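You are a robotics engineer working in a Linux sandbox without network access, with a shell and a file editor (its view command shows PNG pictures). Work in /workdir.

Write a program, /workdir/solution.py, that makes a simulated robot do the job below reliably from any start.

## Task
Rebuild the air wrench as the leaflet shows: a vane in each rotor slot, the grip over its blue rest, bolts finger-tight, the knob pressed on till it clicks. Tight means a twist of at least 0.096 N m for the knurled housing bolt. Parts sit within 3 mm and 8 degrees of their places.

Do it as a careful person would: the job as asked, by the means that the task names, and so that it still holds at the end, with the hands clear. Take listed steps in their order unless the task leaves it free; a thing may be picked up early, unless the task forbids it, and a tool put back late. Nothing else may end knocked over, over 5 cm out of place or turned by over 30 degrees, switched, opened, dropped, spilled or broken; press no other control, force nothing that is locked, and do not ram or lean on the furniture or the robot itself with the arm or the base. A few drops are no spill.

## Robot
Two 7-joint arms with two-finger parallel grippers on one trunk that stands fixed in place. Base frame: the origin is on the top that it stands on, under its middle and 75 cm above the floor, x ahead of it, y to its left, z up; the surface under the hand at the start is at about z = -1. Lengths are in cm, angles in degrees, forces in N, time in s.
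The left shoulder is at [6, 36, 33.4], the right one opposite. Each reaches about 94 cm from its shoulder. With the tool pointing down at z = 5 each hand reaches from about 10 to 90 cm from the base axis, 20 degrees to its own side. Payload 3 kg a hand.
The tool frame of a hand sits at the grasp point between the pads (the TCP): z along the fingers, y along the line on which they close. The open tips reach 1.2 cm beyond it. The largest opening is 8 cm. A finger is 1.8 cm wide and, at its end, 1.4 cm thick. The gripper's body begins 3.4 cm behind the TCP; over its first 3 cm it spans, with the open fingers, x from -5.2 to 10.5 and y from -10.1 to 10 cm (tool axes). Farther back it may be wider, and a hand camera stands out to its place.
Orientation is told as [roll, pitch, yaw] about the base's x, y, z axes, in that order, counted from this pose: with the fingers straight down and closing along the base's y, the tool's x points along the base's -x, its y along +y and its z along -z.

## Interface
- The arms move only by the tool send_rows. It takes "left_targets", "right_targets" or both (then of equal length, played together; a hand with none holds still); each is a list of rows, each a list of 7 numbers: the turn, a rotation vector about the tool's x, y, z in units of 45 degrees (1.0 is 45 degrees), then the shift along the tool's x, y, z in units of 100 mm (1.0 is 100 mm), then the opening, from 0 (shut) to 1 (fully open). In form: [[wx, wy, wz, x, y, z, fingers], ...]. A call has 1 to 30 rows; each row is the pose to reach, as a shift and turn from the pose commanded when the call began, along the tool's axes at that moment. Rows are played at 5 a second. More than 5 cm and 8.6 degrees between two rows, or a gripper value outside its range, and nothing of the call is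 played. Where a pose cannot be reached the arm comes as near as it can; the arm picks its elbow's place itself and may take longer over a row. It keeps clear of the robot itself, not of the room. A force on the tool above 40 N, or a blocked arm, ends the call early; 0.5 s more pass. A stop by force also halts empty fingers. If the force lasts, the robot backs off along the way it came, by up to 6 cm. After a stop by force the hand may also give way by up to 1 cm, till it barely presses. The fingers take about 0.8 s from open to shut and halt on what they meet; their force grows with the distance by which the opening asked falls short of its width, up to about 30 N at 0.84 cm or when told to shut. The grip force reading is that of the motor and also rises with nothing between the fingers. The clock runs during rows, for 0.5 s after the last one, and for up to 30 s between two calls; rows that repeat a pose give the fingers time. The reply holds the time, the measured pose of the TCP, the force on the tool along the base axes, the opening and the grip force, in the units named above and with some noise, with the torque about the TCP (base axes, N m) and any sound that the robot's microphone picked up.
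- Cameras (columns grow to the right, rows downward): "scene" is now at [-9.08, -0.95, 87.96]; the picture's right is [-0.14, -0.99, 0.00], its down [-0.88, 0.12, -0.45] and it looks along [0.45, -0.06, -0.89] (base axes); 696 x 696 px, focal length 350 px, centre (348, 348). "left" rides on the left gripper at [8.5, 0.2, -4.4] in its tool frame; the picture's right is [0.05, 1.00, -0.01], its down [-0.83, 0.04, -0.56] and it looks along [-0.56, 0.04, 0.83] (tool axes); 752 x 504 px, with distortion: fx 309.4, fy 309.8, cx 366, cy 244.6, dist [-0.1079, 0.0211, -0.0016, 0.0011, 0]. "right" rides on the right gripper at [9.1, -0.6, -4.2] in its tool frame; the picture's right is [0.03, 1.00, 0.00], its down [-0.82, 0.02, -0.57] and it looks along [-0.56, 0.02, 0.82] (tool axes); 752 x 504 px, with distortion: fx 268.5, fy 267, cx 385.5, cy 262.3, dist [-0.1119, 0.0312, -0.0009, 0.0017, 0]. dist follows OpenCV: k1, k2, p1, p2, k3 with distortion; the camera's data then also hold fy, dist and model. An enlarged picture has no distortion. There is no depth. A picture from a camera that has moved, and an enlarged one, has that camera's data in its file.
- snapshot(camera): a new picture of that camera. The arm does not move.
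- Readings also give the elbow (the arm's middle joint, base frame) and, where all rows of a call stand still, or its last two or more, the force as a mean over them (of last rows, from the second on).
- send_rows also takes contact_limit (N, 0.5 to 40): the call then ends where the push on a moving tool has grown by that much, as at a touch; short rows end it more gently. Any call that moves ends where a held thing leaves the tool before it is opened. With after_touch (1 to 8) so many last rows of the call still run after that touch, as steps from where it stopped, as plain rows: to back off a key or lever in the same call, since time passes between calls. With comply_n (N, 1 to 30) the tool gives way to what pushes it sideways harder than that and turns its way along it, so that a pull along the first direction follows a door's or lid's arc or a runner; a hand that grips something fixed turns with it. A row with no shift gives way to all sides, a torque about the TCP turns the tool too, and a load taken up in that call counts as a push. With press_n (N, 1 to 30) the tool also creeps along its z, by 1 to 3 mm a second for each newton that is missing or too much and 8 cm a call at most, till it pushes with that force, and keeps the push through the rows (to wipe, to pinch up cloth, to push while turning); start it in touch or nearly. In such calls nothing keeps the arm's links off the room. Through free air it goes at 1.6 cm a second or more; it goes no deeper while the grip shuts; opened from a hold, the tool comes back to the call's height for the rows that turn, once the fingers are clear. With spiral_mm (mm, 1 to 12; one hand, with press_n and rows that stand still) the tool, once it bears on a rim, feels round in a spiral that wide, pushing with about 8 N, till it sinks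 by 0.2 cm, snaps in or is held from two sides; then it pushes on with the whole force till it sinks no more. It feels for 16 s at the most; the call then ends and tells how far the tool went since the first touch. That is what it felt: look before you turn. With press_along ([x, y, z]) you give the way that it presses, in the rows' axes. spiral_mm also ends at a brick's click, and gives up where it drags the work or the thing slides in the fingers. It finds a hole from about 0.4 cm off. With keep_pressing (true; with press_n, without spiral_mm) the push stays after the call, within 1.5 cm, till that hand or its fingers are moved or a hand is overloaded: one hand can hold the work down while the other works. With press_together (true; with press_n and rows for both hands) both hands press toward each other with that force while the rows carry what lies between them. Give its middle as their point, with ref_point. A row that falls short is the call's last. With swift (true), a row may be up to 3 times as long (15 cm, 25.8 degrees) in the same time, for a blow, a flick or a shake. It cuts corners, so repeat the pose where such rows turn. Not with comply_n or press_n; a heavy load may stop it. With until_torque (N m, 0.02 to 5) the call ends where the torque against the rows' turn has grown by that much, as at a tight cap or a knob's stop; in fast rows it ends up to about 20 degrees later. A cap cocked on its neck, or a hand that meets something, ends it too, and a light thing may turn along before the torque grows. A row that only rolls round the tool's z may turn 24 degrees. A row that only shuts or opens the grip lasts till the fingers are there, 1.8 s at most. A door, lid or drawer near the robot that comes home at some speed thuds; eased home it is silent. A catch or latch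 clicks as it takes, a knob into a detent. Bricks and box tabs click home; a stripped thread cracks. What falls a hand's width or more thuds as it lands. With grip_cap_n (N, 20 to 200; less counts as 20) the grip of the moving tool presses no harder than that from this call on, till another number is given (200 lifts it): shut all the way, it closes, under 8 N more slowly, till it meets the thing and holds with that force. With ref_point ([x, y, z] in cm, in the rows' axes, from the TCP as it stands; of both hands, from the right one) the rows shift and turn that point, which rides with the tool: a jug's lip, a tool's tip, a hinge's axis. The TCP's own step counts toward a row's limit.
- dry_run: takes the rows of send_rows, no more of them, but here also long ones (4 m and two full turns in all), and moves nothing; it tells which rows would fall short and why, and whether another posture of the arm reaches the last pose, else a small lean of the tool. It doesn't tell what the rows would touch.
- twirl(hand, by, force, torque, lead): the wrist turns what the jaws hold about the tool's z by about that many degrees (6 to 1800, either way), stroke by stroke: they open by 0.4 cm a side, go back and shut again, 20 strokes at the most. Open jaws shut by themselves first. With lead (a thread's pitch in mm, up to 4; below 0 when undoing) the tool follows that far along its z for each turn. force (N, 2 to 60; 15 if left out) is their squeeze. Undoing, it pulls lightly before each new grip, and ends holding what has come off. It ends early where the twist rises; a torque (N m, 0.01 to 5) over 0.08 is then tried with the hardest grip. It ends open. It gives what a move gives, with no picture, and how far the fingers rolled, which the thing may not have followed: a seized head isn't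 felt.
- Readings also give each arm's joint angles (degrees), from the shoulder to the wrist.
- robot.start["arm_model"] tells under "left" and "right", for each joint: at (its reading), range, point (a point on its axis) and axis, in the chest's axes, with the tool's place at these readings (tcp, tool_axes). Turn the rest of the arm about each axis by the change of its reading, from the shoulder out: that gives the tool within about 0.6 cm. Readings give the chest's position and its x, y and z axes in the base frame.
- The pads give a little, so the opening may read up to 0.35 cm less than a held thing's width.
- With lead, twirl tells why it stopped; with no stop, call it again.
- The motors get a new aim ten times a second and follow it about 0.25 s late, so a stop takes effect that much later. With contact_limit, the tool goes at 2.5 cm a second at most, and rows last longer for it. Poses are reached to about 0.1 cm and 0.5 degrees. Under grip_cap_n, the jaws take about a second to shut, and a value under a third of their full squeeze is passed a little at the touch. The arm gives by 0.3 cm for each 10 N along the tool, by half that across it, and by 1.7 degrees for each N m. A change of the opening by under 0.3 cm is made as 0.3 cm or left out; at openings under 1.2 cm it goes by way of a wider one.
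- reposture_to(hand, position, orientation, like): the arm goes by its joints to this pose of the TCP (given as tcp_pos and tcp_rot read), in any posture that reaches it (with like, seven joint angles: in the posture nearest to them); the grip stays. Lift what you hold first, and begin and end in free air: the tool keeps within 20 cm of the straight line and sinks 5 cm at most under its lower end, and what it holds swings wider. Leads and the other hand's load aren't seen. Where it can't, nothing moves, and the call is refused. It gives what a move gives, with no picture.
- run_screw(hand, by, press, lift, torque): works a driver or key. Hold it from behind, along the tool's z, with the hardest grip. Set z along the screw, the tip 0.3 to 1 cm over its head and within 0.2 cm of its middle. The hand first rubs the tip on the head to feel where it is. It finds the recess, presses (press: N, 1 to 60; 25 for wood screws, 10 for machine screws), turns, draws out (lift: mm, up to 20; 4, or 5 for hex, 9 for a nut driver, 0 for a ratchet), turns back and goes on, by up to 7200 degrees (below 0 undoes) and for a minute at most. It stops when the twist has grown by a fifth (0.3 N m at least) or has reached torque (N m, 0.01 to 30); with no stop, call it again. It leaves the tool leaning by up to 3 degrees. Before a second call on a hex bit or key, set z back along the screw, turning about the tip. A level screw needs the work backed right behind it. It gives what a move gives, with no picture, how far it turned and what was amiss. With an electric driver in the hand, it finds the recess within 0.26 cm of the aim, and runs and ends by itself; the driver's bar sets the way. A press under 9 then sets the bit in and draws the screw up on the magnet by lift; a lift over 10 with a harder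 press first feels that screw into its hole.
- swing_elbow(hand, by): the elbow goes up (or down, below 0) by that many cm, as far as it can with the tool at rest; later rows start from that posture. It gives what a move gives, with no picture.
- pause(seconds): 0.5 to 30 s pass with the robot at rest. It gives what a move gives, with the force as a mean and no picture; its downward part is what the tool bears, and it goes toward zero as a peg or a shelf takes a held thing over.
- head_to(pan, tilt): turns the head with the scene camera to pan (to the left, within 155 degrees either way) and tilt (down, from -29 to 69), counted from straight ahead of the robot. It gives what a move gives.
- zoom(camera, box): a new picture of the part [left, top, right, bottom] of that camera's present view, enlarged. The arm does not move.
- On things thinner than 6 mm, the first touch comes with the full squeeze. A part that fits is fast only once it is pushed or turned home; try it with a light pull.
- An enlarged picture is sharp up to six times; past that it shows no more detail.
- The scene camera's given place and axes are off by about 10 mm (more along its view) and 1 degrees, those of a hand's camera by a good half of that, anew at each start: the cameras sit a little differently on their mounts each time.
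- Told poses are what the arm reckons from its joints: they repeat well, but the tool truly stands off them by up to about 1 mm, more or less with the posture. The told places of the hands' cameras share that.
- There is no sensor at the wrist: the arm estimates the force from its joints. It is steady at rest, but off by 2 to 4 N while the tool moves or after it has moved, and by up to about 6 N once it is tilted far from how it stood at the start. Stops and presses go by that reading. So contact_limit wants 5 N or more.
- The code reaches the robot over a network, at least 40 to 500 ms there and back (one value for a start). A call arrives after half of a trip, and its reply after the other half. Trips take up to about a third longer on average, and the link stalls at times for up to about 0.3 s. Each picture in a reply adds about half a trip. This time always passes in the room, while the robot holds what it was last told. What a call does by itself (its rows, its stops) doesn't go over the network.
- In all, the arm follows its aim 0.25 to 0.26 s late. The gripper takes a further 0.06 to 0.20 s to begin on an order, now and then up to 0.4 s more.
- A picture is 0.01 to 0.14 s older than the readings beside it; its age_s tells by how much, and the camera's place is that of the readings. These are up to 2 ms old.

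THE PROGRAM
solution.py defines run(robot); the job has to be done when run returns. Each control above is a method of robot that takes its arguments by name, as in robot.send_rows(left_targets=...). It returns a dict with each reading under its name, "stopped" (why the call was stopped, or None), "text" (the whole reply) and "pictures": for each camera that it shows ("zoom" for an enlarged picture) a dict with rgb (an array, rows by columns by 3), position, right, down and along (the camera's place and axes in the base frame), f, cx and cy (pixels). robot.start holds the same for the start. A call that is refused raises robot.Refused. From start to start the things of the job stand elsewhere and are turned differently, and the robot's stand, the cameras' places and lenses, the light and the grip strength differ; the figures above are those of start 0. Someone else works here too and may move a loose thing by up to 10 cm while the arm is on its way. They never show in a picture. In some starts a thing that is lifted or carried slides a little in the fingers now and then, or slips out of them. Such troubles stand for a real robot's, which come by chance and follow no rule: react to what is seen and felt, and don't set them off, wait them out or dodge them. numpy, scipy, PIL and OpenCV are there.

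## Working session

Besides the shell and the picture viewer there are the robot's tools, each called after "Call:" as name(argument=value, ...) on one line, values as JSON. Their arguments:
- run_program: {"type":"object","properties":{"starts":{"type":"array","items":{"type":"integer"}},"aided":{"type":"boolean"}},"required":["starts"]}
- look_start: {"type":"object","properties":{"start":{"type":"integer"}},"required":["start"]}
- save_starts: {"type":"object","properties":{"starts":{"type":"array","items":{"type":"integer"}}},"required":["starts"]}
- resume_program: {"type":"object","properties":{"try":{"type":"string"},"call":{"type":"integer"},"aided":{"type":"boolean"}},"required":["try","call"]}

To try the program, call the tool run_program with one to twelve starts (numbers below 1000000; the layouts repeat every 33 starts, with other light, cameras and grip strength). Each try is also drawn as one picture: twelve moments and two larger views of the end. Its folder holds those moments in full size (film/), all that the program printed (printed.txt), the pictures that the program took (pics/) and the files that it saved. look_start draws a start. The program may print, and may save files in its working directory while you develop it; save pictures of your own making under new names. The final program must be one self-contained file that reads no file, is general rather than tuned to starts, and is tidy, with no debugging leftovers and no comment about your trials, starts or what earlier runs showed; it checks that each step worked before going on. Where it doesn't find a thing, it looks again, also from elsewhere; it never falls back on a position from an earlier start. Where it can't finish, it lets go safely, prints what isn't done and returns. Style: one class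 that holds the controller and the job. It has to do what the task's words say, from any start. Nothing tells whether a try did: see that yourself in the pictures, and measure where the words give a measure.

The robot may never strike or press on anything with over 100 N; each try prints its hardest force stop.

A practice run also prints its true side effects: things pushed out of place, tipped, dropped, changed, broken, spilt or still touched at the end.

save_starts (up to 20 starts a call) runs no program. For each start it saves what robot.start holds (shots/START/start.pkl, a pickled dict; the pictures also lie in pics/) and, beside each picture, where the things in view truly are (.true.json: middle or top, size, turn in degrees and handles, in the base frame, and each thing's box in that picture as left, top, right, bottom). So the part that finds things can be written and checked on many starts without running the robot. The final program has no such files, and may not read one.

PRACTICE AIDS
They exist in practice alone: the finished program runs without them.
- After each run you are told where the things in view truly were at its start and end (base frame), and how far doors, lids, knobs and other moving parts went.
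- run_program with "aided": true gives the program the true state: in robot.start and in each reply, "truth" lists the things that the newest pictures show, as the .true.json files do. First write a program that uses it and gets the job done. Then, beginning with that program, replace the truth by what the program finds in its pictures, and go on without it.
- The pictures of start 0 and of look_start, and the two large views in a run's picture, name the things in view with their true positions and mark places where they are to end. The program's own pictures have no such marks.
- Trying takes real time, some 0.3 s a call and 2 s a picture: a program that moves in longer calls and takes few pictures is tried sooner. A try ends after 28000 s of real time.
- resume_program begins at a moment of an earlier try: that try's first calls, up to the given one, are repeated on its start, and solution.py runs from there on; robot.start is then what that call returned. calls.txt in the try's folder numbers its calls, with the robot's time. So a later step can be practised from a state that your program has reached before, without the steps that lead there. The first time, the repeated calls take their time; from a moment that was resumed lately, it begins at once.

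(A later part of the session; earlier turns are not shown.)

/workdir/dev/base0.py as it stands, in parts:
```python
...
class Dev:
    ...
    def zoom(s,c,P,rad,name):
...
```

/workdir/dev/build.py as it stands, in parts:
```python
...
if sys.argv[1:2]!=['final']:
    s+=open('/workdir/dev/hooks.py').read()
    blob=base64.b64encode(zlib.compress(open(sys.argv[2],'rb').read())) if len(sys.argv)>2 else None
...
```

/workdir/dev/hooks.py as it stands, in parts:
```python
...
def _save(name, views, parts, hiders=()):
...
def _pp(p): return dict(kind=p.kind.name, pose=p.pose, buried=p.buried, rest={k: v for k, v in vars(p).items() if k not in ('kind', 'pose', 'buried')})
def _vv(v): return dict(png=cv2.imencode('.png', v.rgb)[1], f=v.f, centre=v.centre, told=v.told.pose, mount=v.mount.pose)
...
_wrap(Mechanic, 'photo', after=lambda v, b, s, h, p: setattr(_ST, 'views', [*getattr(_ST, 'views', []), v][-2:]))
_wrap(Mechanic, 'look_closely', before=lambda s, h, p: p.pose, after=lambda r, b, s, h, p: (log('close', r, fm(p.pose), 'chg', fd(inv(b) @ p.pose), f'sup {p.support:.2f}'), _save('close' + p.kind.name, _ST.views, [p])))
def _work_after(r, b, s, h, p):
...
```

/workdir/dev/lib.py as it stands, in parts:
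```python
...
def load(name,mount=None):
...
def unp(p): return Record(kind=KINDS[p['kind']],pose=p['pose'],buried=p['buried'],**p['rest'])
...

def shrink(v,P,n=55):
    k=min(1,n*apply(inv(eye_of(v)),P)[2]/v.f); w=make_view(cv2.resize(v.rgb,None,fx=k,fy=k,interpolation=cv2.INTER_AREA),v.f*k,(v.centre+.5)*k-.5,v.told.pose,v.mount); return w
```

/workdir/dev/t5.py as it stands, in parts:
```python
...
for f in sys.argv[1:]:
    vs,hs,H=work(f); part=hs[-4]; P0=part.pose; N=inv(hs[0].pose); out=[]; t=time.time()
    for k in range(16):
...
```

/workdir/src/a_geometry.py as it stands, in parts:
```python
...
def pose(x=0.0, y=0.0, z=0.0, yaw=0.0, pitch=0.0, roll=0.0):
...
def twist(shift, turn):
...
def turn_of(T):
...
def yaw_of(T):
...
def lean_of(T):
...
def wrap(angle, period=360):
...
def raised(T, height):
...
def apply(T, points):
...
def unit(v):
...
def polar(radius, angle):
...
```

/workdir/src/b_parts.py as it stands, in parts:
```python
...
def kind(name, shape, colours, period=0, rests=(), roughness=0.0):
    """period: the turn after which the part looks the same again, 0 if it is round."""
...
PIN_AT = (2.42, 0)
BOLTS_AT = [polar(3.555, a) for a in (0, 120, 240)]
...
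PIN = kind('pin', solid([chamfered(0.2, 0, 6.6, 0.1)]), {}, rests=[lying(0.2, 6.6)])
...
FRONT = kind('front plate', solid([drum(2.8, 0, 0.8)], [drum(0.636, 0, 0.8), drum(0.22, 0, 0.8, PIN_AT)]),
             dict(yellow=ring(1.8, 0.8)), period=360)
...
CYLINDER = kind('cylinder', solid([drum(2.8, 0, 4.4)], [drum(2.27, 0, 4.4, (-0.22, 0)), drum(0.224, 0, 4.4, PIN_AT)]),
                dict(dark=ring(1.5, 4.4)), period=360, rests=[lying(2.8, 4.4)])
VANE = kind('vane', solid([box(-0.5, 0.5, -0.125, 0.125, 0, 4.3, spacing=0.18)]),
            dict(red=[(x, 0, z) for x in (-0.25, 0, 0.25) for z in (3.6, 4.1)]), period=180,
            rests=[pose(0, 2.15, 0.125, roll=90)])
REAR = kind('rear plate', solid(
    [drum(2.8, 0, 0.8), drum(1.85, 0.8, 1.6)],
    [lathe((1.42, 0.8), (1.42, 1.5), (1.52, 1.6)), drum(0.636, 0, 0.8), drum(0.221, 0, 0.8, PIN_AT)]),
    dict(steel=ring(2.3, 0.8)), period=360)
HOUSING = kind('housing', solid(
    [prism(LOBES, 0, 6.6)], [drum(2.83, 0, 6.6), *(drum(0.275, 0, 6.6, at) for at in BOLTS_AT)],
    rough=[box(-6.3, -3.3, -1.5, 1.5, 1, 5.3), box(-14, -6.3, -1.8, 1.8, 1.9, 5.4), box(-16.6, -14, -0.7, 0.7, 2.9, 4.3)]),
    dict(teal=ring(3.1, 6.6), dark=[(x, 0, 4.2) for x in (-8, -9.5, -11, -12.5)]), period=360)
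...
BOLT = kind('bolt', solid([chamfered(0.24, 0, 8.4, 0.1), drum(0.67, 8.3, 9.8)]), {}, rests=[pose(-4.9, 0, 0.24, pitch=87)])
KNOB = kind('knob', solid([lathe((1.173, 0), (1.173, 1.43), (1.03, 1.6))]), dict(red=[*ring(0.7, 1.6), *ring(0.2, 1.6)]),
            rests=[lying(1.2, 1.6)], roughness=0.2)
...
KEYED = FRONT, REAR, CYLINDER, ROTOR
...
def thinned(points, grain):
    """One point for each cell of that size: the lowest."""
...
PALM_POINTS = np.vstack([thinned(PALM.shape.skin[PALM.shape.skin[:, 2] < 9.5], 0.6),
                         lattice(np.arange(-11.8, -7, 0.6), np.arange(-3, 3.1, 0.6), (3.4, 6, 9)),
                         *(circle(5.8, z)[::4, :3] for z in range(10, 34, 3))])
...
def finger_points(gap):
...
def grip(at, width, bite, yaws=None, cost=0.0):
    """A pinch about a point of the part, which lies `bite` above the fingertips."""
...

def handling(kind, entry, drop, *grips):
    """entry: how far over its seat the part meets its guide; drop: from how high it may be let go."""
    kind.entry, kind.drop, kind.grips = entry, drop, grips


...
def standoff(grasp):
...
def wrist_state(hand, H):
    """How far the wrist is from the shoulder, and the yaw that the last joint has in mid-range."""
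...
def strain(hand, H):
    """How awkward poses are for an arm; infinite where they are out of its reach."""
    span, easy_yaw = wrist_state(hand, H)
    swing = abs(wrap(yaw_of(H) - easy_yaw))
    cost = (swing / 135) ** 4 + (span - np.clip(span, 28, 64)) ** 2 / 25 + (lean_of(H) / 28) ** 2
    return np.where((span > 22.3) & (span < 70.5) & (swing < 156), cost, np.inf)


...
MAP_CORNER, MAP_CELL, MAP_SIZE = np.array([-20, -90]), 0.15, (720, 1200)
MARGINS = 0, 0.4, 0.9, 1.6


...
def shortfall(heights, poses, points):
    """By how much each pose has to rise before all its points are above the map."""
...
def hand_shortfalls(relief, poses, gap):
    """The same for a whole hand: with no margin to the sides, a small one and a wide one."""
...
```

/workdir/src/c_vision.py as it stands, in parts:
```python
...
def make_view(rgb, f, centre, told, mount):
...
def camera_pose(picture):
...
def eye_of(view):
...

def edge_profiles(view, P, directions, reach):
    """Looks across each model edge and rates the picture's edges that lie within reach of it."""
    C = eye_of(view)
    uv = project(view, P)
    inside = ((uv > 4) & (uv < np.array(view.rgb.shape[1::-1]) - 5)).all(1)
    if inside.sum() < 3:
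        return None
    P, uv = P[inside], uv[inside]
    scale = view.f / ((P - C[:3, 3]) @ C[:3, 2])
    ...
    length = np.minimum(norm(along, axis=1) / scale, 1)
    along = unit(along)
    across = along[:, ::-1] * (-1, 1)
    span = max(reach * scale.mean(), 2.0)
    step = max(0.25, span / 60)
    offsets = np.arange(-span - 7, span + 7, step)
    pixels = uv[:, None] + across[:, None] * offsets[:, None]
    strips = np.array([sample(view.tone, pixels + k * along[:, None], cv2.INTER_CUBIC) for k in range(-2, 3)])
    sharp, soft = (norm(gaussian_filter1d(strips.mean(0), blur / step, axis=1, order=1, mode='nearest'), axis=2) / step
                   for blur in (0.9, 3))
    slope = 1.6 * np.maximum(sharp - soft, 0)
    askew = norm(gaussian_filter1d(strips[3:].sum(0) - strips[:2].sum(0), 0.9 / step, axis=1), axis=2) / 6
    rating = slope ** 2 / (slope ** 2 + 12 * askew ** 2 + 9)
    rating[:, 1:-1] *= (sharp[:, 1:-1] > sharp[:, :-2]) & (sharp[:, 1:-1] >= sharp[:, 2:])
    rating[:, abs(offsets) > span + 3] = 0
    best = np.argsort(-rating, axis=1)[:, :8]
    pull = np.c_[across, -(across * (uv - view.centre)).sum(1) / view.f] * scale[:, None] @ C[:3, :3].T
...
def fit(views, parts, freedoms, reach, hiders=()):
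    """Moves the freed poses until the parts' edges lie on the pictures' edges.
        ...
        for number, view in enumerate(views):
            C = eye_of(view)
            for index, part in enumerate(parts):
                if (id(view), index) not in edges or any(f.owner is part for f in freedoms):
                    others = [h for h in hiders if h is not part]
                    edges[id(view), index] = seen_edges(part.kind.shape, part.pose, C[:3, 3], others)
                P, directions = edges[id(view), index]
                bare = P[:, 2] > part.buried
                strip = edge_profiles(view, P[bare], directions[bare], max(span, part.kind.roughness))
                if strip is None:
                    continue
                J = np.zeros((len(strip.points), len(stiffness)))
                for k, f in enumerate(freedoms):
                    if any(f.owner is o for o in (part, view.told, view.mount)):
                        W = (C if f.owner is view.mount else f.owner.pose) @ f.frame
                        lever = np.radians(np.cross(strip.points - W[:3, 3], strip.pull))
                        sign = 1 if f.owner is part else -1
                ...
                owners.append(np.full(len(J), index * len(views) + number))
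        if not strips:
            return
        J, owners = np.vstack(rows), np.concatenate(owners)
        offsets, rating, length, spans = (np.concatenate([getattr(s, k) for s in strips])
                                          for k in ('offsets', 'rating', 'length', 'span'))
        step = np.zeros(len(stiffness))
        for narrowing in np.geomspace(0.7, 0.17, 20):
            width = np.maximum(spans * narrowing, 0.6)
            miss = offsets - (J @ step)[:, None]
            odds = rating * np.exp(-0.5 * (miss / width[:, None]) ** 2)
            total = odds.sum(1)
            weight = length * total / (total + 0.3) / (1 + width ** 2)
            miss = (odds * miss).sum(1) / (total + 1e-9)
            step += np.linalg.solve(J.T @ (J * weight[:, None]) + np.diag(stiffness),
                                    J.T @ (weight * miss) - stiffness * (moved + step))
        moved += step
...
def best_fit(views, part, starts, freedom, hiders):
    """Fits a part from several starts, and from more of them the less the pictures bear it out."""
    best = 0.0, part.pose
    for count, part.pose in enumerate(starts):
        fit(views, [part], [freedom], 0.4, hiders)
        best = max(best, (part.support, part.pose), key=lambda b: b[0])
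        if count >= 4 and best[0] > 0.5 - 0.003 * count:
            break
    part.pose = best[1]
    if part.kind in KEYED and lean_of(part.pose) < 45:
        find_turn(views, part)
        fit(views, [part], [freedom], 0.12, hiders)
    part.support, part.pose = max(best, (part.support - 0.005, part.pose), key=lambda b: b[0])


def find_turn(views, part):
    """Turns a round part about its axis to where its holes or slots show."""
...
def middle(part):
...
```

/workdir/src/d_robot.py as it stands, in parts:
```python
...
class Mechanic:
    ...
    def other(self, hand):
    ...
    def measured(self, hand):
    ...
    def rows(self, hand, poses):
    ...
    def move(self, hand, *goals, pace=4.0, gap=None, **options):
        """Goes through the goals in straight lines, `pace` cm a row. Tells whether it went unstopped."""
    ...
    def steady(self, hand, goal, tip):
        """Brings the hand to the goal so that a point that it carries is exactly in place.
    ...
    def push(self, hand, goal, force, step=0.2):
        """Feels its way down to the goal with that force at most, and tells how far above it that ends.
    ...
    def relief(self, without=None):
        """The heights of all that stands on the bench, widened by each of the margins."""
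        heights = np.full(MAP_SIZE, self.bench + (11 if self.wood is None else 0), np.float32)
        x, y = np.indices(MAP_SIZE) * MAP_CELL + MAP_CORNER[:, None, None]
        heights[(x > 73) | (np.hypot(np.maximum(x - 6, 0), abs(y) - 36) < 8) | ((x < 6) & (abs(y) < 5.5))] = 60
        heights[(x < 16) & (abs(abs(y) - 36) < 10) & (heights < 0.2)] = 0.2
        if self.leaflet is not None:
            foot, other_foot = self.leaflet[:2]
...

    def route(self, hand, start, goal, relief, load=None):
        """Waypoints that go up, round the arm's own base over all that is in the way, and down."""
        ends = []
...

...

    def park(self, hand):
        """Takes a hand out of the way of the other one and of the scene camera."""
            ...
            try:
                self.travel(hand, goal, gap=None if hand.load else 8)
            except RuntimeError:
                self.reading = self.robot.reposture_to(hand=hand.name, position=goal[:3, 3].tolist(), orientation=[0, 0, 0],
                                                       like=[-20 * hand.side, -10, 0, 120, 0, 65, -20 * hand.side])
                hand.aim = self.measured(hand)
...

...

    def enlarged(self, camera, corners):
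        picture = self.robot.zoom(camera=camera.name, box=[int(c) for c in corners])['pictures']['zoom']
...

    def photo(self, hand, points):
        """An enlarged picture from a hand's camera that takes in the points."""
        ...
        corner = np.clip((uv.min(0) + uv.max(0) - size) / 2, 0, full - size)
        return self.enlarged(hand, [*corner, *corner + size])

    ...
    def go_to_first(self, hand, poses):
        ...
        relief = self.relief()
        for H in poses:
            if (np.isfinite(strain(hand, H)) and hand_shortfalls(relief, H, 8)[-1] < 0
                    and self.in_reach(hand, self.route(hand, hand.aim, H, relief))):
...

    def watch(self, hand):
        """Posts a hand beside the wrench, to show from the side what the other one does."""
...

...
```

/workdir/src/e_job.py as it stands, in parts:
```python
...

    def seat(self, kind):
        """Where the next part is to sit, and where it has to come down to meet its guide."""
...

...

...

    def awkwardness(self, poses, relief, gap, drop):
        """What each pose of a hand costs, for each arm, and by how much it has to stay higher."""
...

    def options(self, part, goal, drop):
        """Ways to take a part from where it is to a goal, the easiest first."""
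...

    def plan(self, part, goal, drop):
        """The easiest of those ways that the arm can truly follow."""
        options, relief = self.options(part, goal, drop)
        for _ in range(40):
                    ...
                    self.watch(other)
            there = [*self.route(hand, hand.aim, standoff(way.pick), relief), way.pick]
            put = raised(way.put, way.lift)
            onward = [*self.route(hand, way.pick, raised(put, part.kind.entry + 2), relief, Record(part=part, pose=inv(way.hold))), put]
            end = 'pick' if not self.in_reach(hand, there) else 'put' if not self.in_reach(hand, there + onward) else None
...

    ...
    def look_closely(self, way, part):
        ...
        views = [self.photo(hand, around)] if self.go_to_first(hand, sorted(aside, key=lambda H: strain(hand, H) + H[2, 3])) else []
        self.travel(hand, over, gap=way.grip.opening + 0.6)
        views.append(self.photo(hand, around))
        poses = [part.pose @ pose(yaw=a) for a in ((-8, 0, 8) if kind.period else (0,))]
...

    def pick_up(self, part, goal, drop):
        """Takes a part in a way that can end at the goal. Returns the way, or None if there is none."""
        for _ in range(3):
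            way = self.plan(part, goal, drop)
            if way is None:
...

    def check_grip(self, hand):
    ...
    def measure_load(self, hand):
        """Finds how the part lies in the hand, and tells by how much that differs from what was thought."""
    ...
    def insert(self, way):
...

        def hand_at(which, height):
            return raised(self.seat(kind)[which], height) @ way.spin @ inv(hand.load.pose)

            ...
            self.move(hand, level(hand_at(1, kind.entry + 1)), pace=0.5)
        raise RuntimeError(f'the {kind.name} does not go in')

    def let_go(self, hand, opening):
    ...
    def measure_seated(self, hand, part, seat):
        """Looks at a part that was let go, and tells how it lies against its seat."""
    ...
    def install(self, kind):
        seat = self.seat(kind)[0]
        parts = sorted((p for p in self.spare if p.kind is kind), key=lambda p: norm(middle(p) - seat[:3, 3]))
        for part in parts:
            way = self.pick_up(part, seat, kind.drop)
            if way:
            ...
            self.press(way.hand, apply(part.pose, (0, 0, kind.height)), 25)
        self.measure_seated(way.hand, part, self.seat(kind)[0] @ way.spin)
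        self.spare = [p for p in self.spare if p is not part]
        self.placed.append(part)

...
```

View /workdir/pics/t.png

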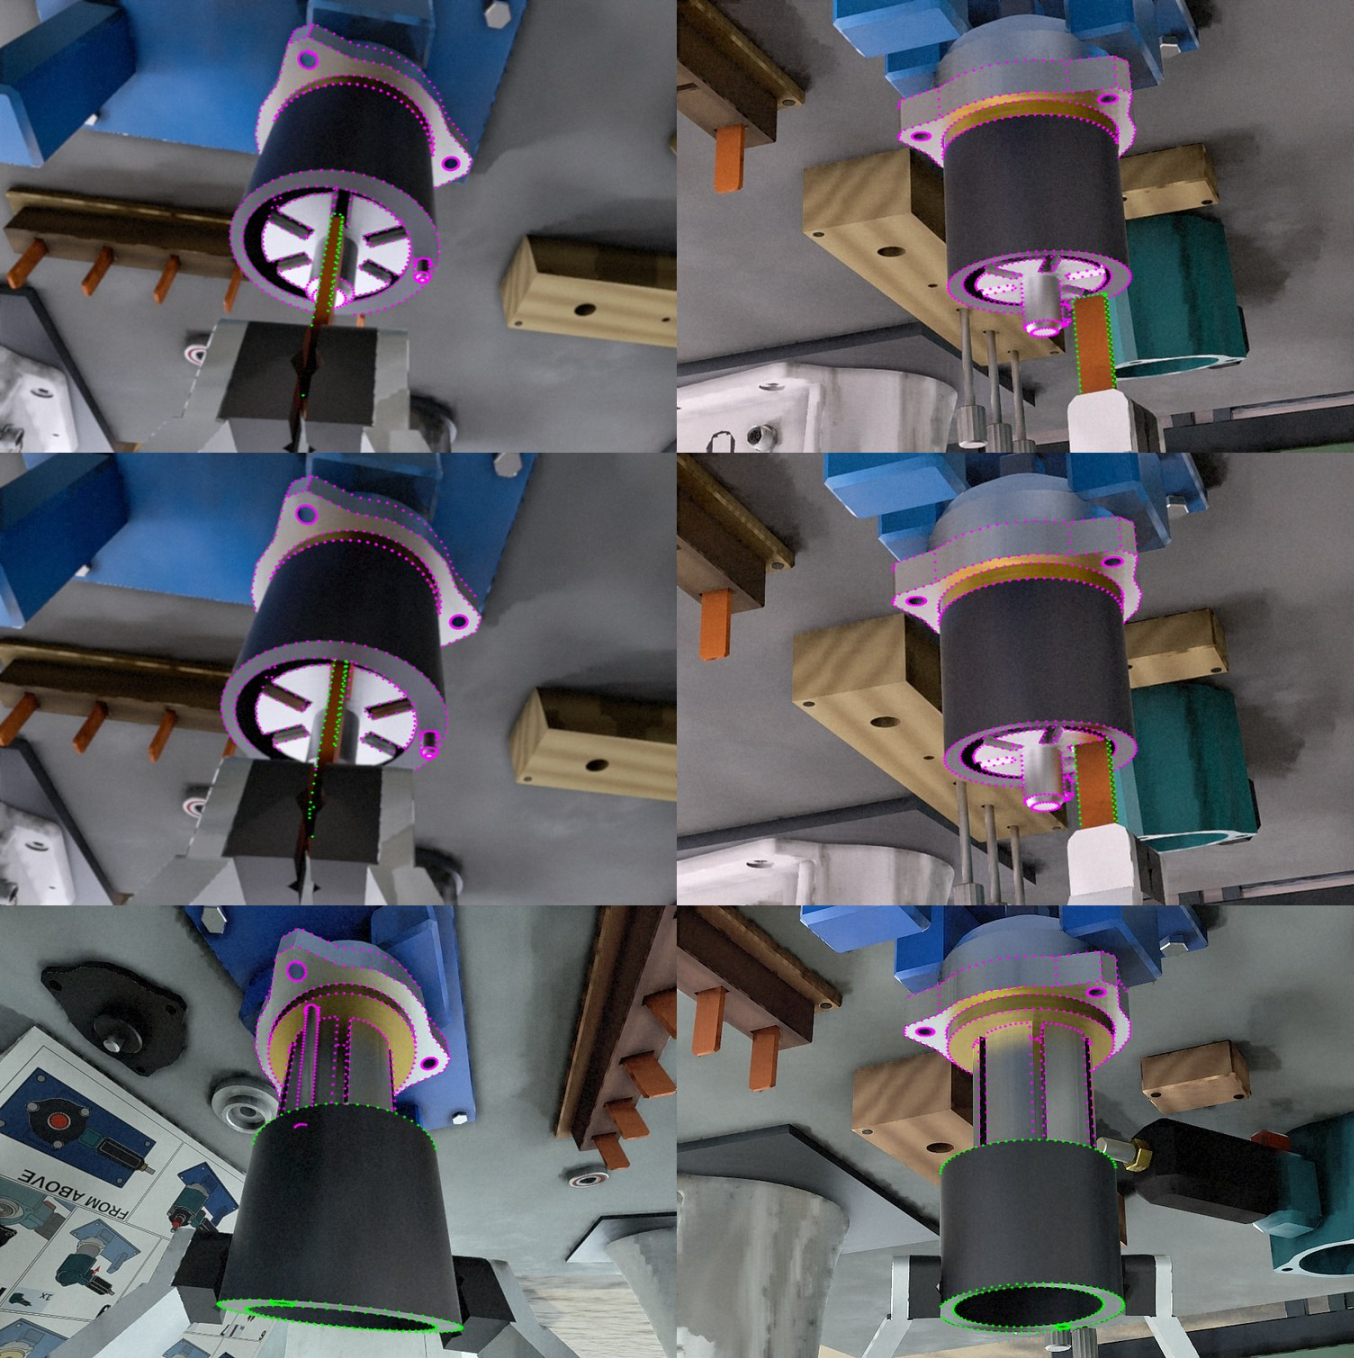

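```bash
cd /workdir/dev; cat > t6.py <<'EOF'
from lib import *
for f in sorted(glob.glob(f'../runs/{sys.argv[1]}/w*.pkl'))[int(sys.argv[2]):int(sys.argv[3])]:
    d=pickle.load(open(f,'rb')); hs=[unp(p) for p in d['hiders']]; N=inv(hs[0].pose)
    print(f[-9:-4],' '.join(f"{p.kind.name[:3]}{apply(N@p.pose,(0,0,0)).round(2)}{apply(N@p.pose,(0,0,p.kind.height))[:2].round(2)}{yaw_of(N@p.pose):.1f}/{p.support:.2f}" for p in hs[1:-4] if p.kind.name[:3] in sys.argv[4:]))
EOF
python3 t6.py 016_start4 5 22 pin rot; python3 t6.py 016_start3 8 26 pin rot
```

```text
w0170 
w0191 
w0212 pin[ 2.43  0.   -1.1 ][2.41 0.01]10.0/0.53
w0215 pin[ 2.43 -0.   -1.1 ][2.41 0.02]10.0/0.58
w0223 pin[ 2.43 -0.   -1.1 ][2.4  0.01]10.0/0.60
w0246 pin[ 2.41 -0.02 -1.1 ][ 2.37 -0.13]10.0/0.58
w0266 pin[ 2.4  -0.02 -1.1 ][ 2.33 -0.18]10.0/0.57
w0272 pin[ 2.41 -0.01 -1.1 ][ 2.33 -0.18]10.0/0.55
w0280 pin[ 2.41  0.   -1.1 ][ 2.32 -0.17]10.0/0.57
w0300 pin[ 2.42  0.   -1.1 ][ 2.33 -0.18]10.0/0.56
w0324 pin[ 2.42  0.   -1.1 ][ 2.33 -0.18]10.0/0.50 rot[ 0.06 -0.   -1.61][0.05 0.01]90.4/0.50
w0329 pin[ 2.42  0.01 -1.1 ][ 2.33 -0.18]10.0/0.49 rot[ 0.07 -0.01 -1.61][0.06 0.02]91.9/0.49
w0337 pin[ 2.42  0.01 -1.1 ][ 2.33 -0.17]10.0/0.49 rot[ 0.07 -0.01 -1.61][0.07 0.02]92.1/0.43
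w0343 pin[ 2.42  0.01 -1.1 ][ 2.34 -0.18]10.0/0.55 rot[ 0.07 -0.   -1.61][0.06 0.02]92.2/0.47
w0349 pin[ 2.42  0.01 -1.1 ][ 2.34 -0.18]10.0/0.54 rot[ 0.07 -0.   -1.61][0.06 0.02]92.1/0.46
w0357 pin[ 2.42  0.01 -1.1 ][ 2.32 -0.17]10.0/0.53 rot[ 0.07 -0.01 -1.61][0.07 0.02]92.1/0.44
w0363 pin[ 2.42  0.01 -1.1 ][ 2.34 -0.17]10.0/0.53 rot[ 0.07 -0.   -1.61][0.05 0.02]92.1/0.47
w0214 pin[ 2.42  0.01 -1.09][2.38 0.09]50.0/0.39
w0222 pin[ 2.42  0.   -1.09][2.39 0.06]50.0/0.42
w0247 pin[ 2.42  0.   -1.09][2.43 0.06]50.0/0.55
w0265 pin[ 2.42 -0.   -1.09][2.41 0.05]50.0/0.50
w0269 pin[ 2.41 -0.   -1.09][2.4  0.05]50.0/0.42
w0277 pin[ 2.41 -0.01 -1.09][2.42 0.05]50.0/0.41
w0297 pin[ 2.41 -0.   -1.09][2.42 0.05]50.0/0.38
w0314 pin[ 2.42 -0.01 -1.09][2.43 0.04]50.0/0.46 rot[-0.02  0.01 -1.61][0.   0.03]90.2/0.43
w0318 pin[ 2.42 -0.01 -1.09][2.44 0.04]50.0/0.41 rot[-0.02  0.01 -1.61][0.02 0.03]90.2/0.44
w0326 pin[ 2.42  0.   -1.09][2.43 0.06]50.0/0.38 rot[-0.01  0.01 -1.61][0.08 0.05]90.6/0.41
w0346 pin[ 2.4  -0.02 -1.09][ 2.36 -0.01]50.0/0.38 rot[-0.04  0.01 -1.61][0.   0.02]92.7/0.51
w0364 pin[ 2.39 -0.   -1.09][2.33 0.04]50.0/0.43 rot[-0.03 -0.   -1.61][-0.03  0.04]91.9/0.46
w0368 pin[ 2.39 -0.01 -1.09][2.33 0.04]50.0/0.38 rot[-0.03 -0.02 -1.61][-0.04  0.05]91.9/0.45
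w0371 pin[ 2.39 -0.   -1.09][2.32 0.05]50.0/0.39 rot[-0.03 -0.02 -1.61][-0.04  0.05]91.8/0.47
w0376 pin[ 2.39 -0.01 -1.09][2.32 0.04]50.0/0.41 rot[-0.03 -0.03 -1.61][-0.04  0.05]91.9/0.46
w0381 pin[ 2.39 -0.01 -1.09][2.32 0.04]50.0/0.43 rot[-0.03 -0.04 -1.61][-0.04  0.06]91.8/0.47
w0391 pin[ 2.39 -0.01 -1.09][2.33 0.04]50.0/0.39 rot[-0.03 -0.04 -1.61][-0.05  0.05]91.7/0.52
w0394 pin[ 2.39 -0.01 -1.09][2.32 0.04]50.0/0.39 rot[-0.02 -0.04 -1.61][-0.04  0.06]91.9/0.46
```

```bash
cd /workdir
python3 - <<'EOF'
p='/workdir/src/c_vision.py'; s=open(p).read()
s=s.replace('''def edge_profiles(view, P, directions, reach):''','''def edge_profiles(view, P, directions, reach, by_colour):''')
s=s.replace('''    sharp, soft = (norm(''','''    if by_colour:
        grey = unit(np.sqrt(view.grey))
        strips = 0.7 * (strips - (strips @ grey)[..., None] * grey)
    sharp, soft = (norm(''')
s=s.replace("max(span, part.kind.roughness))","max(span, part.kind.roughness), part.kind is VANE)")
s=s.replace("best = max(best, (part.support, part.pose), key=lambda b: b[0])","best = max(best, (part.support + 0.05 * (count == 0), part.pose), key=lambda b: b[0])")
s=s.replace('''    part.pose = best[1]
    if part.kind in KEYED and lean_of(part.pose) < 45:
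        find_turn(views, part)
        fit(views, [part], [freedom], 0.12, hiders)
    part.support, part.pose = max(best, (part.support - 0.005, part.pose), key=lambda b: b[0])
''','''    part.pose = best[1]
    fit(views, [part], [freedom], 0.1, hiders)
    if part.kind in KEYED and lean_of(part.pose) < 45:
        best = part.support, part.pose
        find_turn(views, part)
        fit(views, [part], [freedom], 0.1, hiders)
        part.support, part.pose = max(best, (part.support - 0.005, part.pose), key=lambda b: b[0])
''')
open(p,'w').write(s)

p='/workdir/src/b_parts.py'; s=open(p).read()
s=s.replace("""    return np.where((span > 22.3) & (span < 70.5) & (swing < 156), cost, np.inf)""","""    room = norm((H[..., :3, 3] + 24 * H[..., :3, 2] - hand.shoulder * (1, -1, 1))[..., :2], axis=-1)
    cost += np.maximum(27 - room, 0) / 3
    return np.where((span > 22.3) & (span < 70.5) & (swing < 156) & (room > 16), cost, np.inf)""")
s=s.replace("MARGINS = 0, 0.4, 0.9, 1.6","MARGINS = 0, 0.4, 0.9, 1.6\nWALL = 99")
open(p,'w').write(s)

p='/workdir/src/d_robot.py'; s=open(p).read()
s=s.replace("(abs(y) < 5.5))] = 60","(abs(y) < 5.5))] = WALL")
a=s.index("    def route("); b=s.index("    def park(")
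s=s[:a]+'''    def routes(self, hand, start, goal, relief, load=None):
        """Lists of waypoints that go up, over or round all that is in the way, and down; the best first."""
        ends = []
        for H in (start, goal):
            x, y = H[:2, 3] - hand.shoulder[:2]
            easy_yaw = wrist_state(hand, H)[1]
            ends.append([np.hypot(x, y), np.degrees(np.arctan2(y, x)), easy_yaw + wrap(yaw_of(H) - easy_yaw),
                         *turn_of(H @ pose(yaw=-yaw_of(H)))])
        bulk = [finger_points(hand.gap), finger_points(2), PALM_POINTS]
        if load:
            bulk.append(apply(load.pose, load.part.kind.shape.skin))
        bulk, share = thinned(np.vstack(bulk), 1.1), np.linspace(0, 1, 41)
        things = np.where(relief[-1] < WALL, relief[-1], self.bench)
        radius, bearing = np.linspace(*ends, len(share)).T[:2]
        round_base = hand.shoulder[:2] + np.transpose(polar(radius, bearing))
        stride = 4 if norm(goal[:2, 3] - start[:2, 3]) + abs(ends[1][2] - ends[0][2]) / 5 > 40 else 8
        routes = []
        for turning in (share, 2 * share, 2 * share - 1, 3 * share - 1):
            arc = np.array([twist((0, 0, 0), lean) @ pose(yaw=yaw) for _, _, yaw, *lean
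                            in ends[0] + np.outer(np.clip(turning, 0, 1), np.subtract(ends[1], ends[0]))])
            for bulge in ((0, 0), (10, 0), (20, 0), (-10, 0), (0, -8 * hand.side), (0, 8 * hand.side)):
                arc[:, :2, 3], arc[:, 2, 3] = round_base + np.outer(np.sin(np.pi * share), bulge), 0
                walled = shortfall(relief[-1], arc, bulk) > WALL / 2
                needed = shortfall(things, arc, bulk) + (1.2 if load else 2.5)
                needed[[0, -1]] = np.maximum(needed[[0, -1]], (start[2, 3], goal[2, 3]))
                needed = maximum_filter1d(needed, 2 * stride - 1)
                arc[:, 2, 3] = np.minimum(np.maximum.accumulate(needed), np.maximum.accumulate(needed[::-1])[::-1])
                cost = (norm(np.diff(arc[:, :3, 3], axis=0), axis=1).sum() / 10 + arc[:, 2, 3].mean() / 5 + 3 * walled.sum()
                        + np.minimum(strain(hand, arc), 60).mean() + abs(turning - share).max() / 3)
                routes.append((cost, [*arc[::stride].copy(), goal]))
        return [waypoints for _, waypoints in sorted(routes, key=lambda route: route[0])]

    def in_reach(self, hand, poses):
        return 'every row is in reach' in self.robot.dry_run(**self.rows(hand, poses))['text']

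    def travel(self, hand, goal, gap=None):
        """Takes a hand to a goal, if there is a way that the arm can follow. Tells whether it got there."""
        load = hand.load
        for waypoints in self.routes(hand, hand.aim, goal, self.relief(load and load.part), load)[:3]:
            if self.in_reach(hand, waypoints):
                return self.move(hand, waypoints[0], *waypoints[:-1], *waypoints[-2:], gap=gap, pace=3.5 if load else 4.5)
        return False

'''+s[b:]
s=s.replace('''            try:
                self.travel(hand, goal, gap=None if hand.load else 8)
            except RuntimeError:
''','''            if not self.travel(hand, goal, gap=None if hand.load else 8):
                self.move(hand, raised(hand.aim, max(0, 30 - hand.aim[2, 3])))
''')
a=s.index("        for H in poses:\n            if (np.isfinite"); b=s.index("    def watch(")
s=s[:a]+'''        return any(np.isfinite(strain(hand, H)) and hand_shortfalls(relief, H, 8)[-1] < 0 and self.travel(hand, H, gap=8)
                   for H in poses)

'''+s[b:]
open(p,'w').write(s)

p='/workdir/src/e_job.py'; s=open(p).read()
a=s.index("    def seat("); b=s.index("    def awkwardness(")
s=s[:a]+'''    def way_in(self, kind):
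        """The poses through which the next part has to come down: from where it meets its first guide to its seat."""
        there = {part.kind.name: part.pose for part in self.placed}
        count = sum(part.kind is kind for part in self.placed)
        nose = self.nose.pose

        def over(T, point, height, yaw=0):
            return pose(*apply(T, point)[:2], nose[2, 3] + height, yaw_of(T) + yaw)

        def keyed(axis, height, to_pin):
            """Turned so that its hole meets the pin, and drawn by that share from the axis toward it."""
            x, y, _ = apply(there['pin'], (0, 0, height + 1.1)) - axis
            return pose(*axis[:2], nose[2, 3] + height, np.degrees(np.arctan2(y, x))) @ pose(to_pin * (np.hypot(x, y) - PIN_AT[0]))

        if kind is FRONT:
            return [keyed(nose[:3, 3], height, to_pin) for height, to_pin in ((5.5, 1), (0.5, 0), (-0.3, 0))]
        if kind is CYLINDER:
            axis = apply(there['rotor'], (0, 0, 6.45)) + 0.05 * nose[:3, 0]
            return [keyed(axis, 5.5, 1), keyed(axis, 4.85, 0), keyed(nose[:3, 3], 0.5, 0)]
        if kind is REAR:
            axis = apply(there['rotor'], (0, 0, 7.5))
            return [keyed(axis, 6.45, 0), keyed(axis, 5.6, 0.5), keyed(axis, 4.9, 0.3)]
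        if kind is VANE:
            slot = there['rotor'] @ pose(yaw=60 * count)
            out = (0.862 + 2.27 + apply(inv(slot) @ there['cylinder'], (-0.22, 0, 4.4))[0]) / 2
            return [over(slot, (out, 0, 6.45), 4.9), over(slot, (out, 0, 4.3), 0.5)]
        if kind is HOUSING:
            return [pose(*there['rear plate'][:2, 3], nose[2, 3] + z, yaw_of(nose)) for z in (5.8, 4.5)] + [raised(nose, 0.8), nose]
        if kind is BOLT:
            return [over(T, (*BOLTS_AT[count], 0), z) for T, z in ((there['cover'], 7.2), (nose, 1), (nose, -0.3))]
        T, point, heights, yaw = {
            'pin': (nose, (*PIN_AT, 0), (-0.3, -1.1), 0),
            'bearing': (there.get('rear plate', nose), (0, 0, 0), (6.5, 5.7) if count else (-0.3, -1.1), 0),
            'rotor': (nose, (0, 0, 0), (3.4, -1.6), 30),
            'cover': (there.get('housing'), (0, 0, 6.6), (6.7, 6.6), 0),
            'knob': (there.get('cover'), (0, 0, 2.6), (9.2, 8.2), 0)}[kind.name]
        return [over(T, point, height, yaw) for height in heights]

'''+s[b:]
s=s.replace("[*self.route(hand, hand.aim, standoff(way.pick), relief), way.pick]","[*self.routes(hand, hand.aim, standoff(way.pick), relief)[0], way.pick]")
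s=s.replace("[*self.route(hand, way.pick, raised(put, part.kind.entry + 2), relief, Record(part=part, pose=inv(way.hold))), put]","[*self.routes(hand, way.pick, raised(put, entry + 2), relief, Record(part=part, pose=inv(way.hold)))[0], put]")
s=s.replace("def plan(self, part, goal, drop):","def plan(self, part, path, drop):").replace("options, relief = self.options(part, goal, drop)","options, relief = self.options(part, path[-1], drop)\n        entry = path[0][2, 3] - path[-1][2, 3]")
s=s.replace("def pick_up(self, part, goal, drop):","def pick_up(self, part, path, drop):").replace("self.plan(part, goal, drop)","self.plan(part, path, drop)")
s=s.replace("        self.travel(hand, over, gap=way.grip.opening + 0.6)\n","        if not self.travel(hand, over, gap=way.grip.opening + 0.6):\n            raise LookupError(f'the arm did not get to the {kind.name}')\n")
a=s.index("        def hand_at(which"); b=s.index("        raise RuntimeError(f'the {kind.name} does not go in')")
s=s[:a]+'''        def hand_at(stage, height=0.0):
            return raised(self.way_in(kind)[stage], height) @ way.spin @ inv(hand.load.pose)

        def level(goal):
            return raised(hand.aim, goal[2, 3] - hand.aim[2, 3])

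        if not self.travel(hand, hand_at(0, 2)):
            raise LookupError(f'the arm did not get to the wrench with the {kind.name}')
        self.watch(self.other(hand))
        for attempt in range(4):
            self.measure_load(hand)
            for _ in range(4):
                over = hand_at(0, 0.4)
                self.steady(hand, over, apply(over @ hand.load.pose, (*PIN_AT, 0) if kind in (FRONT, CYLINDER) else (0, 0, 0)))
                if self.measure_load(hand) < 0.08:
                    break
            end = hand_at(-1, way.lift)
            entered = max(hand_at(0, -0.4), end, key=lambda H: H[2, 3])
            left = self.push(hand, level(entered), 10 if kind is PIN else 4, 0.15)
            if left < 0.25 and entered is not end and self.measure_load(hand) < 0.25:
                end = hand_at(-1, way.lift)
                for goal in [hand_at(stage) for stage in range(1, len(self.way_in(kind)) - 1)] + [end]:
                    if end[2, 3] <= goal[2, 3] and self.push(hand, goal, 25 if kind is PIN else 7, 0.3) > 0.2:
                        break
            self.check_grip(hand)
            if self.measured(hand)[2, 3] - end[2, 3] < (1 if kind in (BOLT, KNOB) else 0.3):
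                return self.let_go(hand, way.grip.opening)
            self.move(hand, level(hand_at(0, 1)), pace=0.5)
'''+s[b:]
s=s.replace("        seat = self.seat(kind)[0]\n","        path = self.way_in(kind)\n").replace("norm(middle(p) - seat[:3, 3])","norm(middle(p) - path[0][:3, 3])").replace("self.pick_up(part, seat, kind.drop)","self.pick_up(part, path, kind.drop)")
s=s.replace("        self.measure_seated(way.hand, part, self.seat(kind)[0] @ way.spin)\n","        self.measure_seated(way.hand, part, self.way_in(kind)[-1])\n")
open(p,'w').write(s)

import re
p='/workdir/src/b_parts.py'; s=open(p).read()
s=re.sub(r"handling\((\w+), [0-9.]+, ",r"handling(\1, ",s)
s=s.replace('''def handling(kind, entry, drop, *grips):
    """entry: how far over its seat the part meets its guide; drop: from how high it may be let go."""
    kind.entry, kind.drop, kind.grips = entry, drop, grips''','''def handling(kind, drop, *grips):
    """drop: from how high over its seat the part may be let go."""
    kind.drop, kind.grips = drop, grips''')
open(p,'w').write(s)
EOF
cd dev; python3 build.py - ../runs/016_start3/s05_*.pkl; ls ../runs/016_start3/s*
```

```text
1461 lines
../runs/016_start3/s00_148.2.pkl
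../runs/016_start3/s01_227.9.pkl
../runs/016_start3/s02_293.5.pkl
../runs/016_start3/s03_374.8.pkl
../runs/016_start3/s04_443.9.pkl
../runs/016_start3/s05_508.9.pkl
../runs/016_start3/solution.py
```

Call:
resume_program(try="016_start3", call=346)

```text
start 3: the program ran to its end; ended at 530 s after 13 calls; force stops 0; side effects: none; picture: runs/017_start3/film.png
truly, at the start (base frame, cm): motor bearing middle [29.0, 23.2, -0.4], turned -46.0 degrees; brass front plate middle [28.6, 36.6, -0.4], turned 57.0 degrees; slotted rotor middle [27.6, -1.1, 3.3], turned -30.0 degrees; dark motor cylinder middle [41.3, 24.5, 1.4], turned 147.0 degrees; silver rear plate middle [46.2, -14.3, 0.0], turned 74.0 degrees; motor bearing middle [10.2, 15.5, -0.4], turned -30.0 degrees; teal wrench housing middle [31.7, -24.3, 2.0], turned 93.0 degrees; black back cover middle [44.7, 8.9, 0.5], turned 72.0 degrees; knurled housing bolt middle [22.2, -17.4, 4.1], turned -93.0 degrees; knurled housing bolt middle [22.0, -21.4, 4.1], turned -93.0 degrees; knurled housing bolt middle [21.8, -25.4, 4.1], turned -93.0 degrees; red power knob middle [42.1, 53.9, 0.0], turned -165.0 degrees; leaflet middle [61.9, 16.2, 12.1], turned -88.0 degrees
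truly, at the end (base frame, cm): dowel pin middle [34.0, 3.3, 7.5], turned -128.0 degrees; brass front plate middle [34.2, 5.7, 5.4], turned -93.0 degrees; slotted rotor middle [34.2, 5.7, 7.7], turned -31.0 degrees; dark motor cylinder middle [34.1, 5.7, 8.0], turned -92.0 degrees; rotor vane middle [22.9, 22.0, 2.0], turned -3.0 degrees; rotor vane middle [22.7, 18.5, 2.0], turned -3.0 degrees; rotor vane middle [22.6, 15.0, 2.0], turned -3.0 degrees; rotor vane middle [22.4, 11.5, 2.0], turned -3.0 degrees; rotor vane middle [22.2, 8.0, 2.0], turned -3.0 degrees; rotor vane middle [22.1, 4.5, 2.0], turned -3.0 degrees; silver rear plate middle [46.2, -14.3, 0.0], turned 74.0 degrees; motor bearing middle [10.2, 15.5, -0.4], turned -30.0 degrees; teal wrench housing middle [31.7, -24.3, 2.0], turned 93.0 degrees; black back cover middle [44.7, 8.9, 0.5], turned 72.0 degrees; knurled housing bolt middle [22.2, -17.4, 4.1], turned -93.0 degrees; knurled housing bolt middle [22.0, -21.4, 4.1], turned -93.0 degrees
EXC
```

```bash
cd /workdir; dev/lg 017_start3; ls runs/017_start3/*.jpg; cp runs/017_start3/o*close*.jpg pics/t.jpg
```

```text
[347 511s] ===== vane 5 wall 315
[352 518s] plan vane (22.04,4.55,-0.22|y176.8 l0.5) right cost 2.4 w0.25 pick (21.6,4.5,4.4|y-3.2 l0.5) put (36.1,5.7,10.5|y179.8 l0.0) lift 0.99
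[359 529s] close False (22.04,4.55,-0.22|y176.8 l0.5) chg (0.00,0.00,0.00|0.0,-0.0,-0.0) sup 0.38
LookupError: the vane is not where it was

[359 529s] END wall 325 cpu 2
runs/017_start3/o0359_closevane.jpg
```

View /workdir/pics/t.jpg

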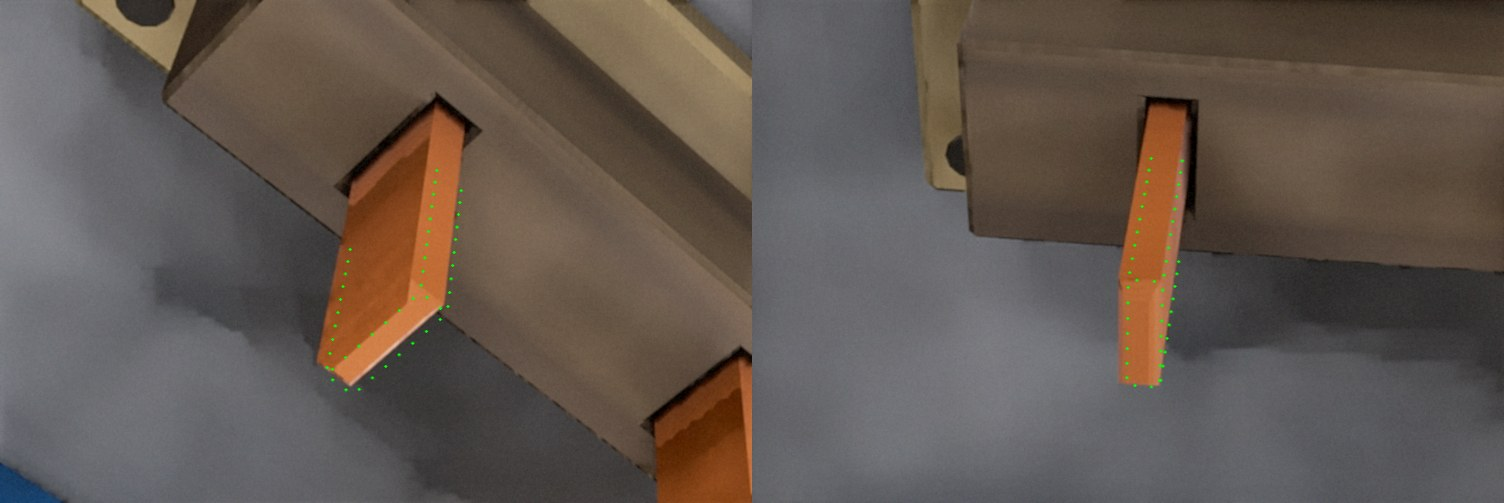

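```bash
cd /workdir; python3 - <<'EOF'
p='/workdir/src/d_robot.py'; s=open(p).read()
a=s.index("    def enlarged("); b=s.index("    def photo(")
s=s[:a]+'''    def enlarged(self, camera, corners, longest_f=np.inf):
        picture = self.robot.zoom(camera=camera.name, box=[int(c) for c in corners])['pictures']['zoom']
        scale = min(1.0, longest_f / picture['f'])
        rgb = cv2.resize(picture['rgb'], None, fx=scale, fy=scale, interpolation=cv2.INTER_AREA)
        centre = scale * picture['cx'] - 0.5, scale * picture['cy'] - 0.5
        return make_view(rgb, scale * picture['f'], centre, camera_pose(picture), camera.mount)

'''+s[b:]
s=s.replace("return self.enlarged(hand, [*corner, *corner + size])","return self.enlarged(hand, [*corner, *corner + size], 55 * q[:, 2].mean())")
open(p,'w').write(s)
p='/workdir/src/c_vision.py'; s=open(p).read()
s=s.replace("width = np.maximum(spans * narrowing, 0.6)","width = np.maximum(spans * narrowing, 0.8)")
open(p,'w').write(s)
p='/workdir/dev/hooks.py'; s=open(p).read()
s=s.replace("_save('close' + p.kind.name, _ST.views, [p])","_save('close' + p.kind.name, _ST.views, [p]), _pk.dump(([_vv(v) for v in _ST.views], _pp(p), b), open(f'c{_ST.n:04d}.pkl', 'wb'))")
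open(p,'w').write(s)
p='/workdir/dev/lib.py'; s=open(p).read()
s+='''
def shrink(v,P,n=55):
    k=min(1,n*apply(inv(eye_of(v)),P)[2]/v.f); w=make_view(cv2.resize(v.rgb,None,fx=k,fy=k,interpolation=cv2.INTER_AREA),v.f*k,(v.centre+.5)*k-.5,v.told.pose,v.mount); return w
'''
open(p,'w').write(s)
p='/workdir/dev/t5.py'; s=open(p).read()
s=s.replace("P0=part.pose;","P0=part.pose; vs=[shrink(v,P0[:3,3]) for v in vs];")
open(p,'w').write(s)
EOF
cd dev; export OMP_NUM_THREADS=1; F="../runs/016_start3/w03[6-9]*.pkl"; python3 t5.py $F; sed -i 's/part.kind is VANE)/False)/' ../src/c_vision.py; echo; python3 t5.py $F;  sed -i 's/part.kind.roughness), False)/part.kind.roughness), part.kind is VANE)/' ../src/c_vision.py
```

```text
016_start3/w0364.pkl vane [ 0.51 -0.07  1.51  7.16 -0.04  1.49] same 15 sd 0.004 next [[ 0.36 -0.01  1.49  7.15 -0.31  1.56]] 0.07s
016_start3/w0368.pkl vane [ 0.62 -0.17  1.54  5.36 -0.16  1.56] same 15 sd 0.004 next [[ 0.38 -0.07  1.52  5.34 -0.43  1.63]] 0.06s
016_start3/w0371.pkl vane [ 0.57 -0.05  1.57  5.66 -0.06  1.6 ] same 9 sd 0.01 next [[ 0.52 -0.09  1.57  5.43 -0.1   1.61]] 0.07s
016_start3/w0376.pkl vane [ 0.61 -0.2   1.57  5.34 -0.21  1.61] same 4 sd 0.002 next [[ 0.58 -0.15  1.56  5.32 -0.17  1.6 ]] 0.06s
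016_start3/w0381.pkl vane [ 0.59 -0.18  1.59  5.66 -0.18  1.64] same 3 sd 0.015 next [[ 0.57 -0.14  1.58  5.64 -0.14  1.63]] 0.06s
016_start3/w0391.pkl vane [ 0.61 -0.18  1.62  3.92 -0.2   1.63] same 1 sd 0.0 next [[ 0.55 -0.13  1.61  4.03 -0.14  1.62]] 0.06s
016_start3/w0394.pkl vane [ 0.53 -0.1   1.59  6.4  -0.11  1.62] same 2 sd 0.001 next [[ 0.49 -0.15  1.6   5.88 -0.16  1.64]] 0.07s
016_start3/w0399.pkl vane [ 0.56 -0.13  1.58  5.36 -0.14  1.61] same 8 sd 0.016 next [[ 0.53 -0.06  1.56  5.34 -0.09  1.59]] 0.06s

016_start3/w0364.pkl vane [ 0.58 -0.08  1.51  7.17 -0.02  1.46] same 11 sd 0.006 next [[ 0.57 -0.03  1.49  7.15  0.02  1.47]] 0.06s
016_start3/w0368.pkl vane [ 0.64 -0.15  1.53  5.35 -0.13  1.53] same 5 sd 0.001 next [[ 0.61 -0.16  1.53  5.02 -0.13  1.53]] 0.06s
016_start3/w0371.pkl vane [ 0.57 -0.03  1.55  5.65 -0.04  1.58] same 1 sd 0.0 next [[ 0.57  0.03  1.54  5.64 -0.02  1.58]] 0.06s
016_start3/w0376.pkl vane [ 0.61 -0.13  1.55  5.31 -0.15  1.57] same 3 sd 0.001 next [[ 0.6  -0.14  1.55  5.01 -0.14  1.56]] 0.06s
016_start3/w0381.pkl vane [ 0.6  -0.11  1.56  5.6  -0.12  1.6 ] same 5 sd 0.005 next [[ 0.56 -0.11  1.55  5.   -0.12  1.6 ]] 0.06s
016_start3/w0391.pkl vane [ 0.59 -0.11  1.58  4.79 -0.12  1.6 ] same 3 sd 0.001 next [[ 0.57 -0.11  1.58  4.25 -0.12  1.6 ]] 0.05s
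016_start3/w0394.pkl vane [ 0.61 -0.1   1.58  6.41 -0.1   1.62] same 1 sd 0.0 next [[ 0.54 -0.11  1.57  5.88 -0.1   1.62]] 0.06s
016_start3/w0399.pkl vane [ 0.56 -0.05  1.56  4.98 -0.1   1.56] same 8 sd 0.002 next [[ 0.55 -0.06  1.56  5.33 -0.08  1.56]] 0.06s
```

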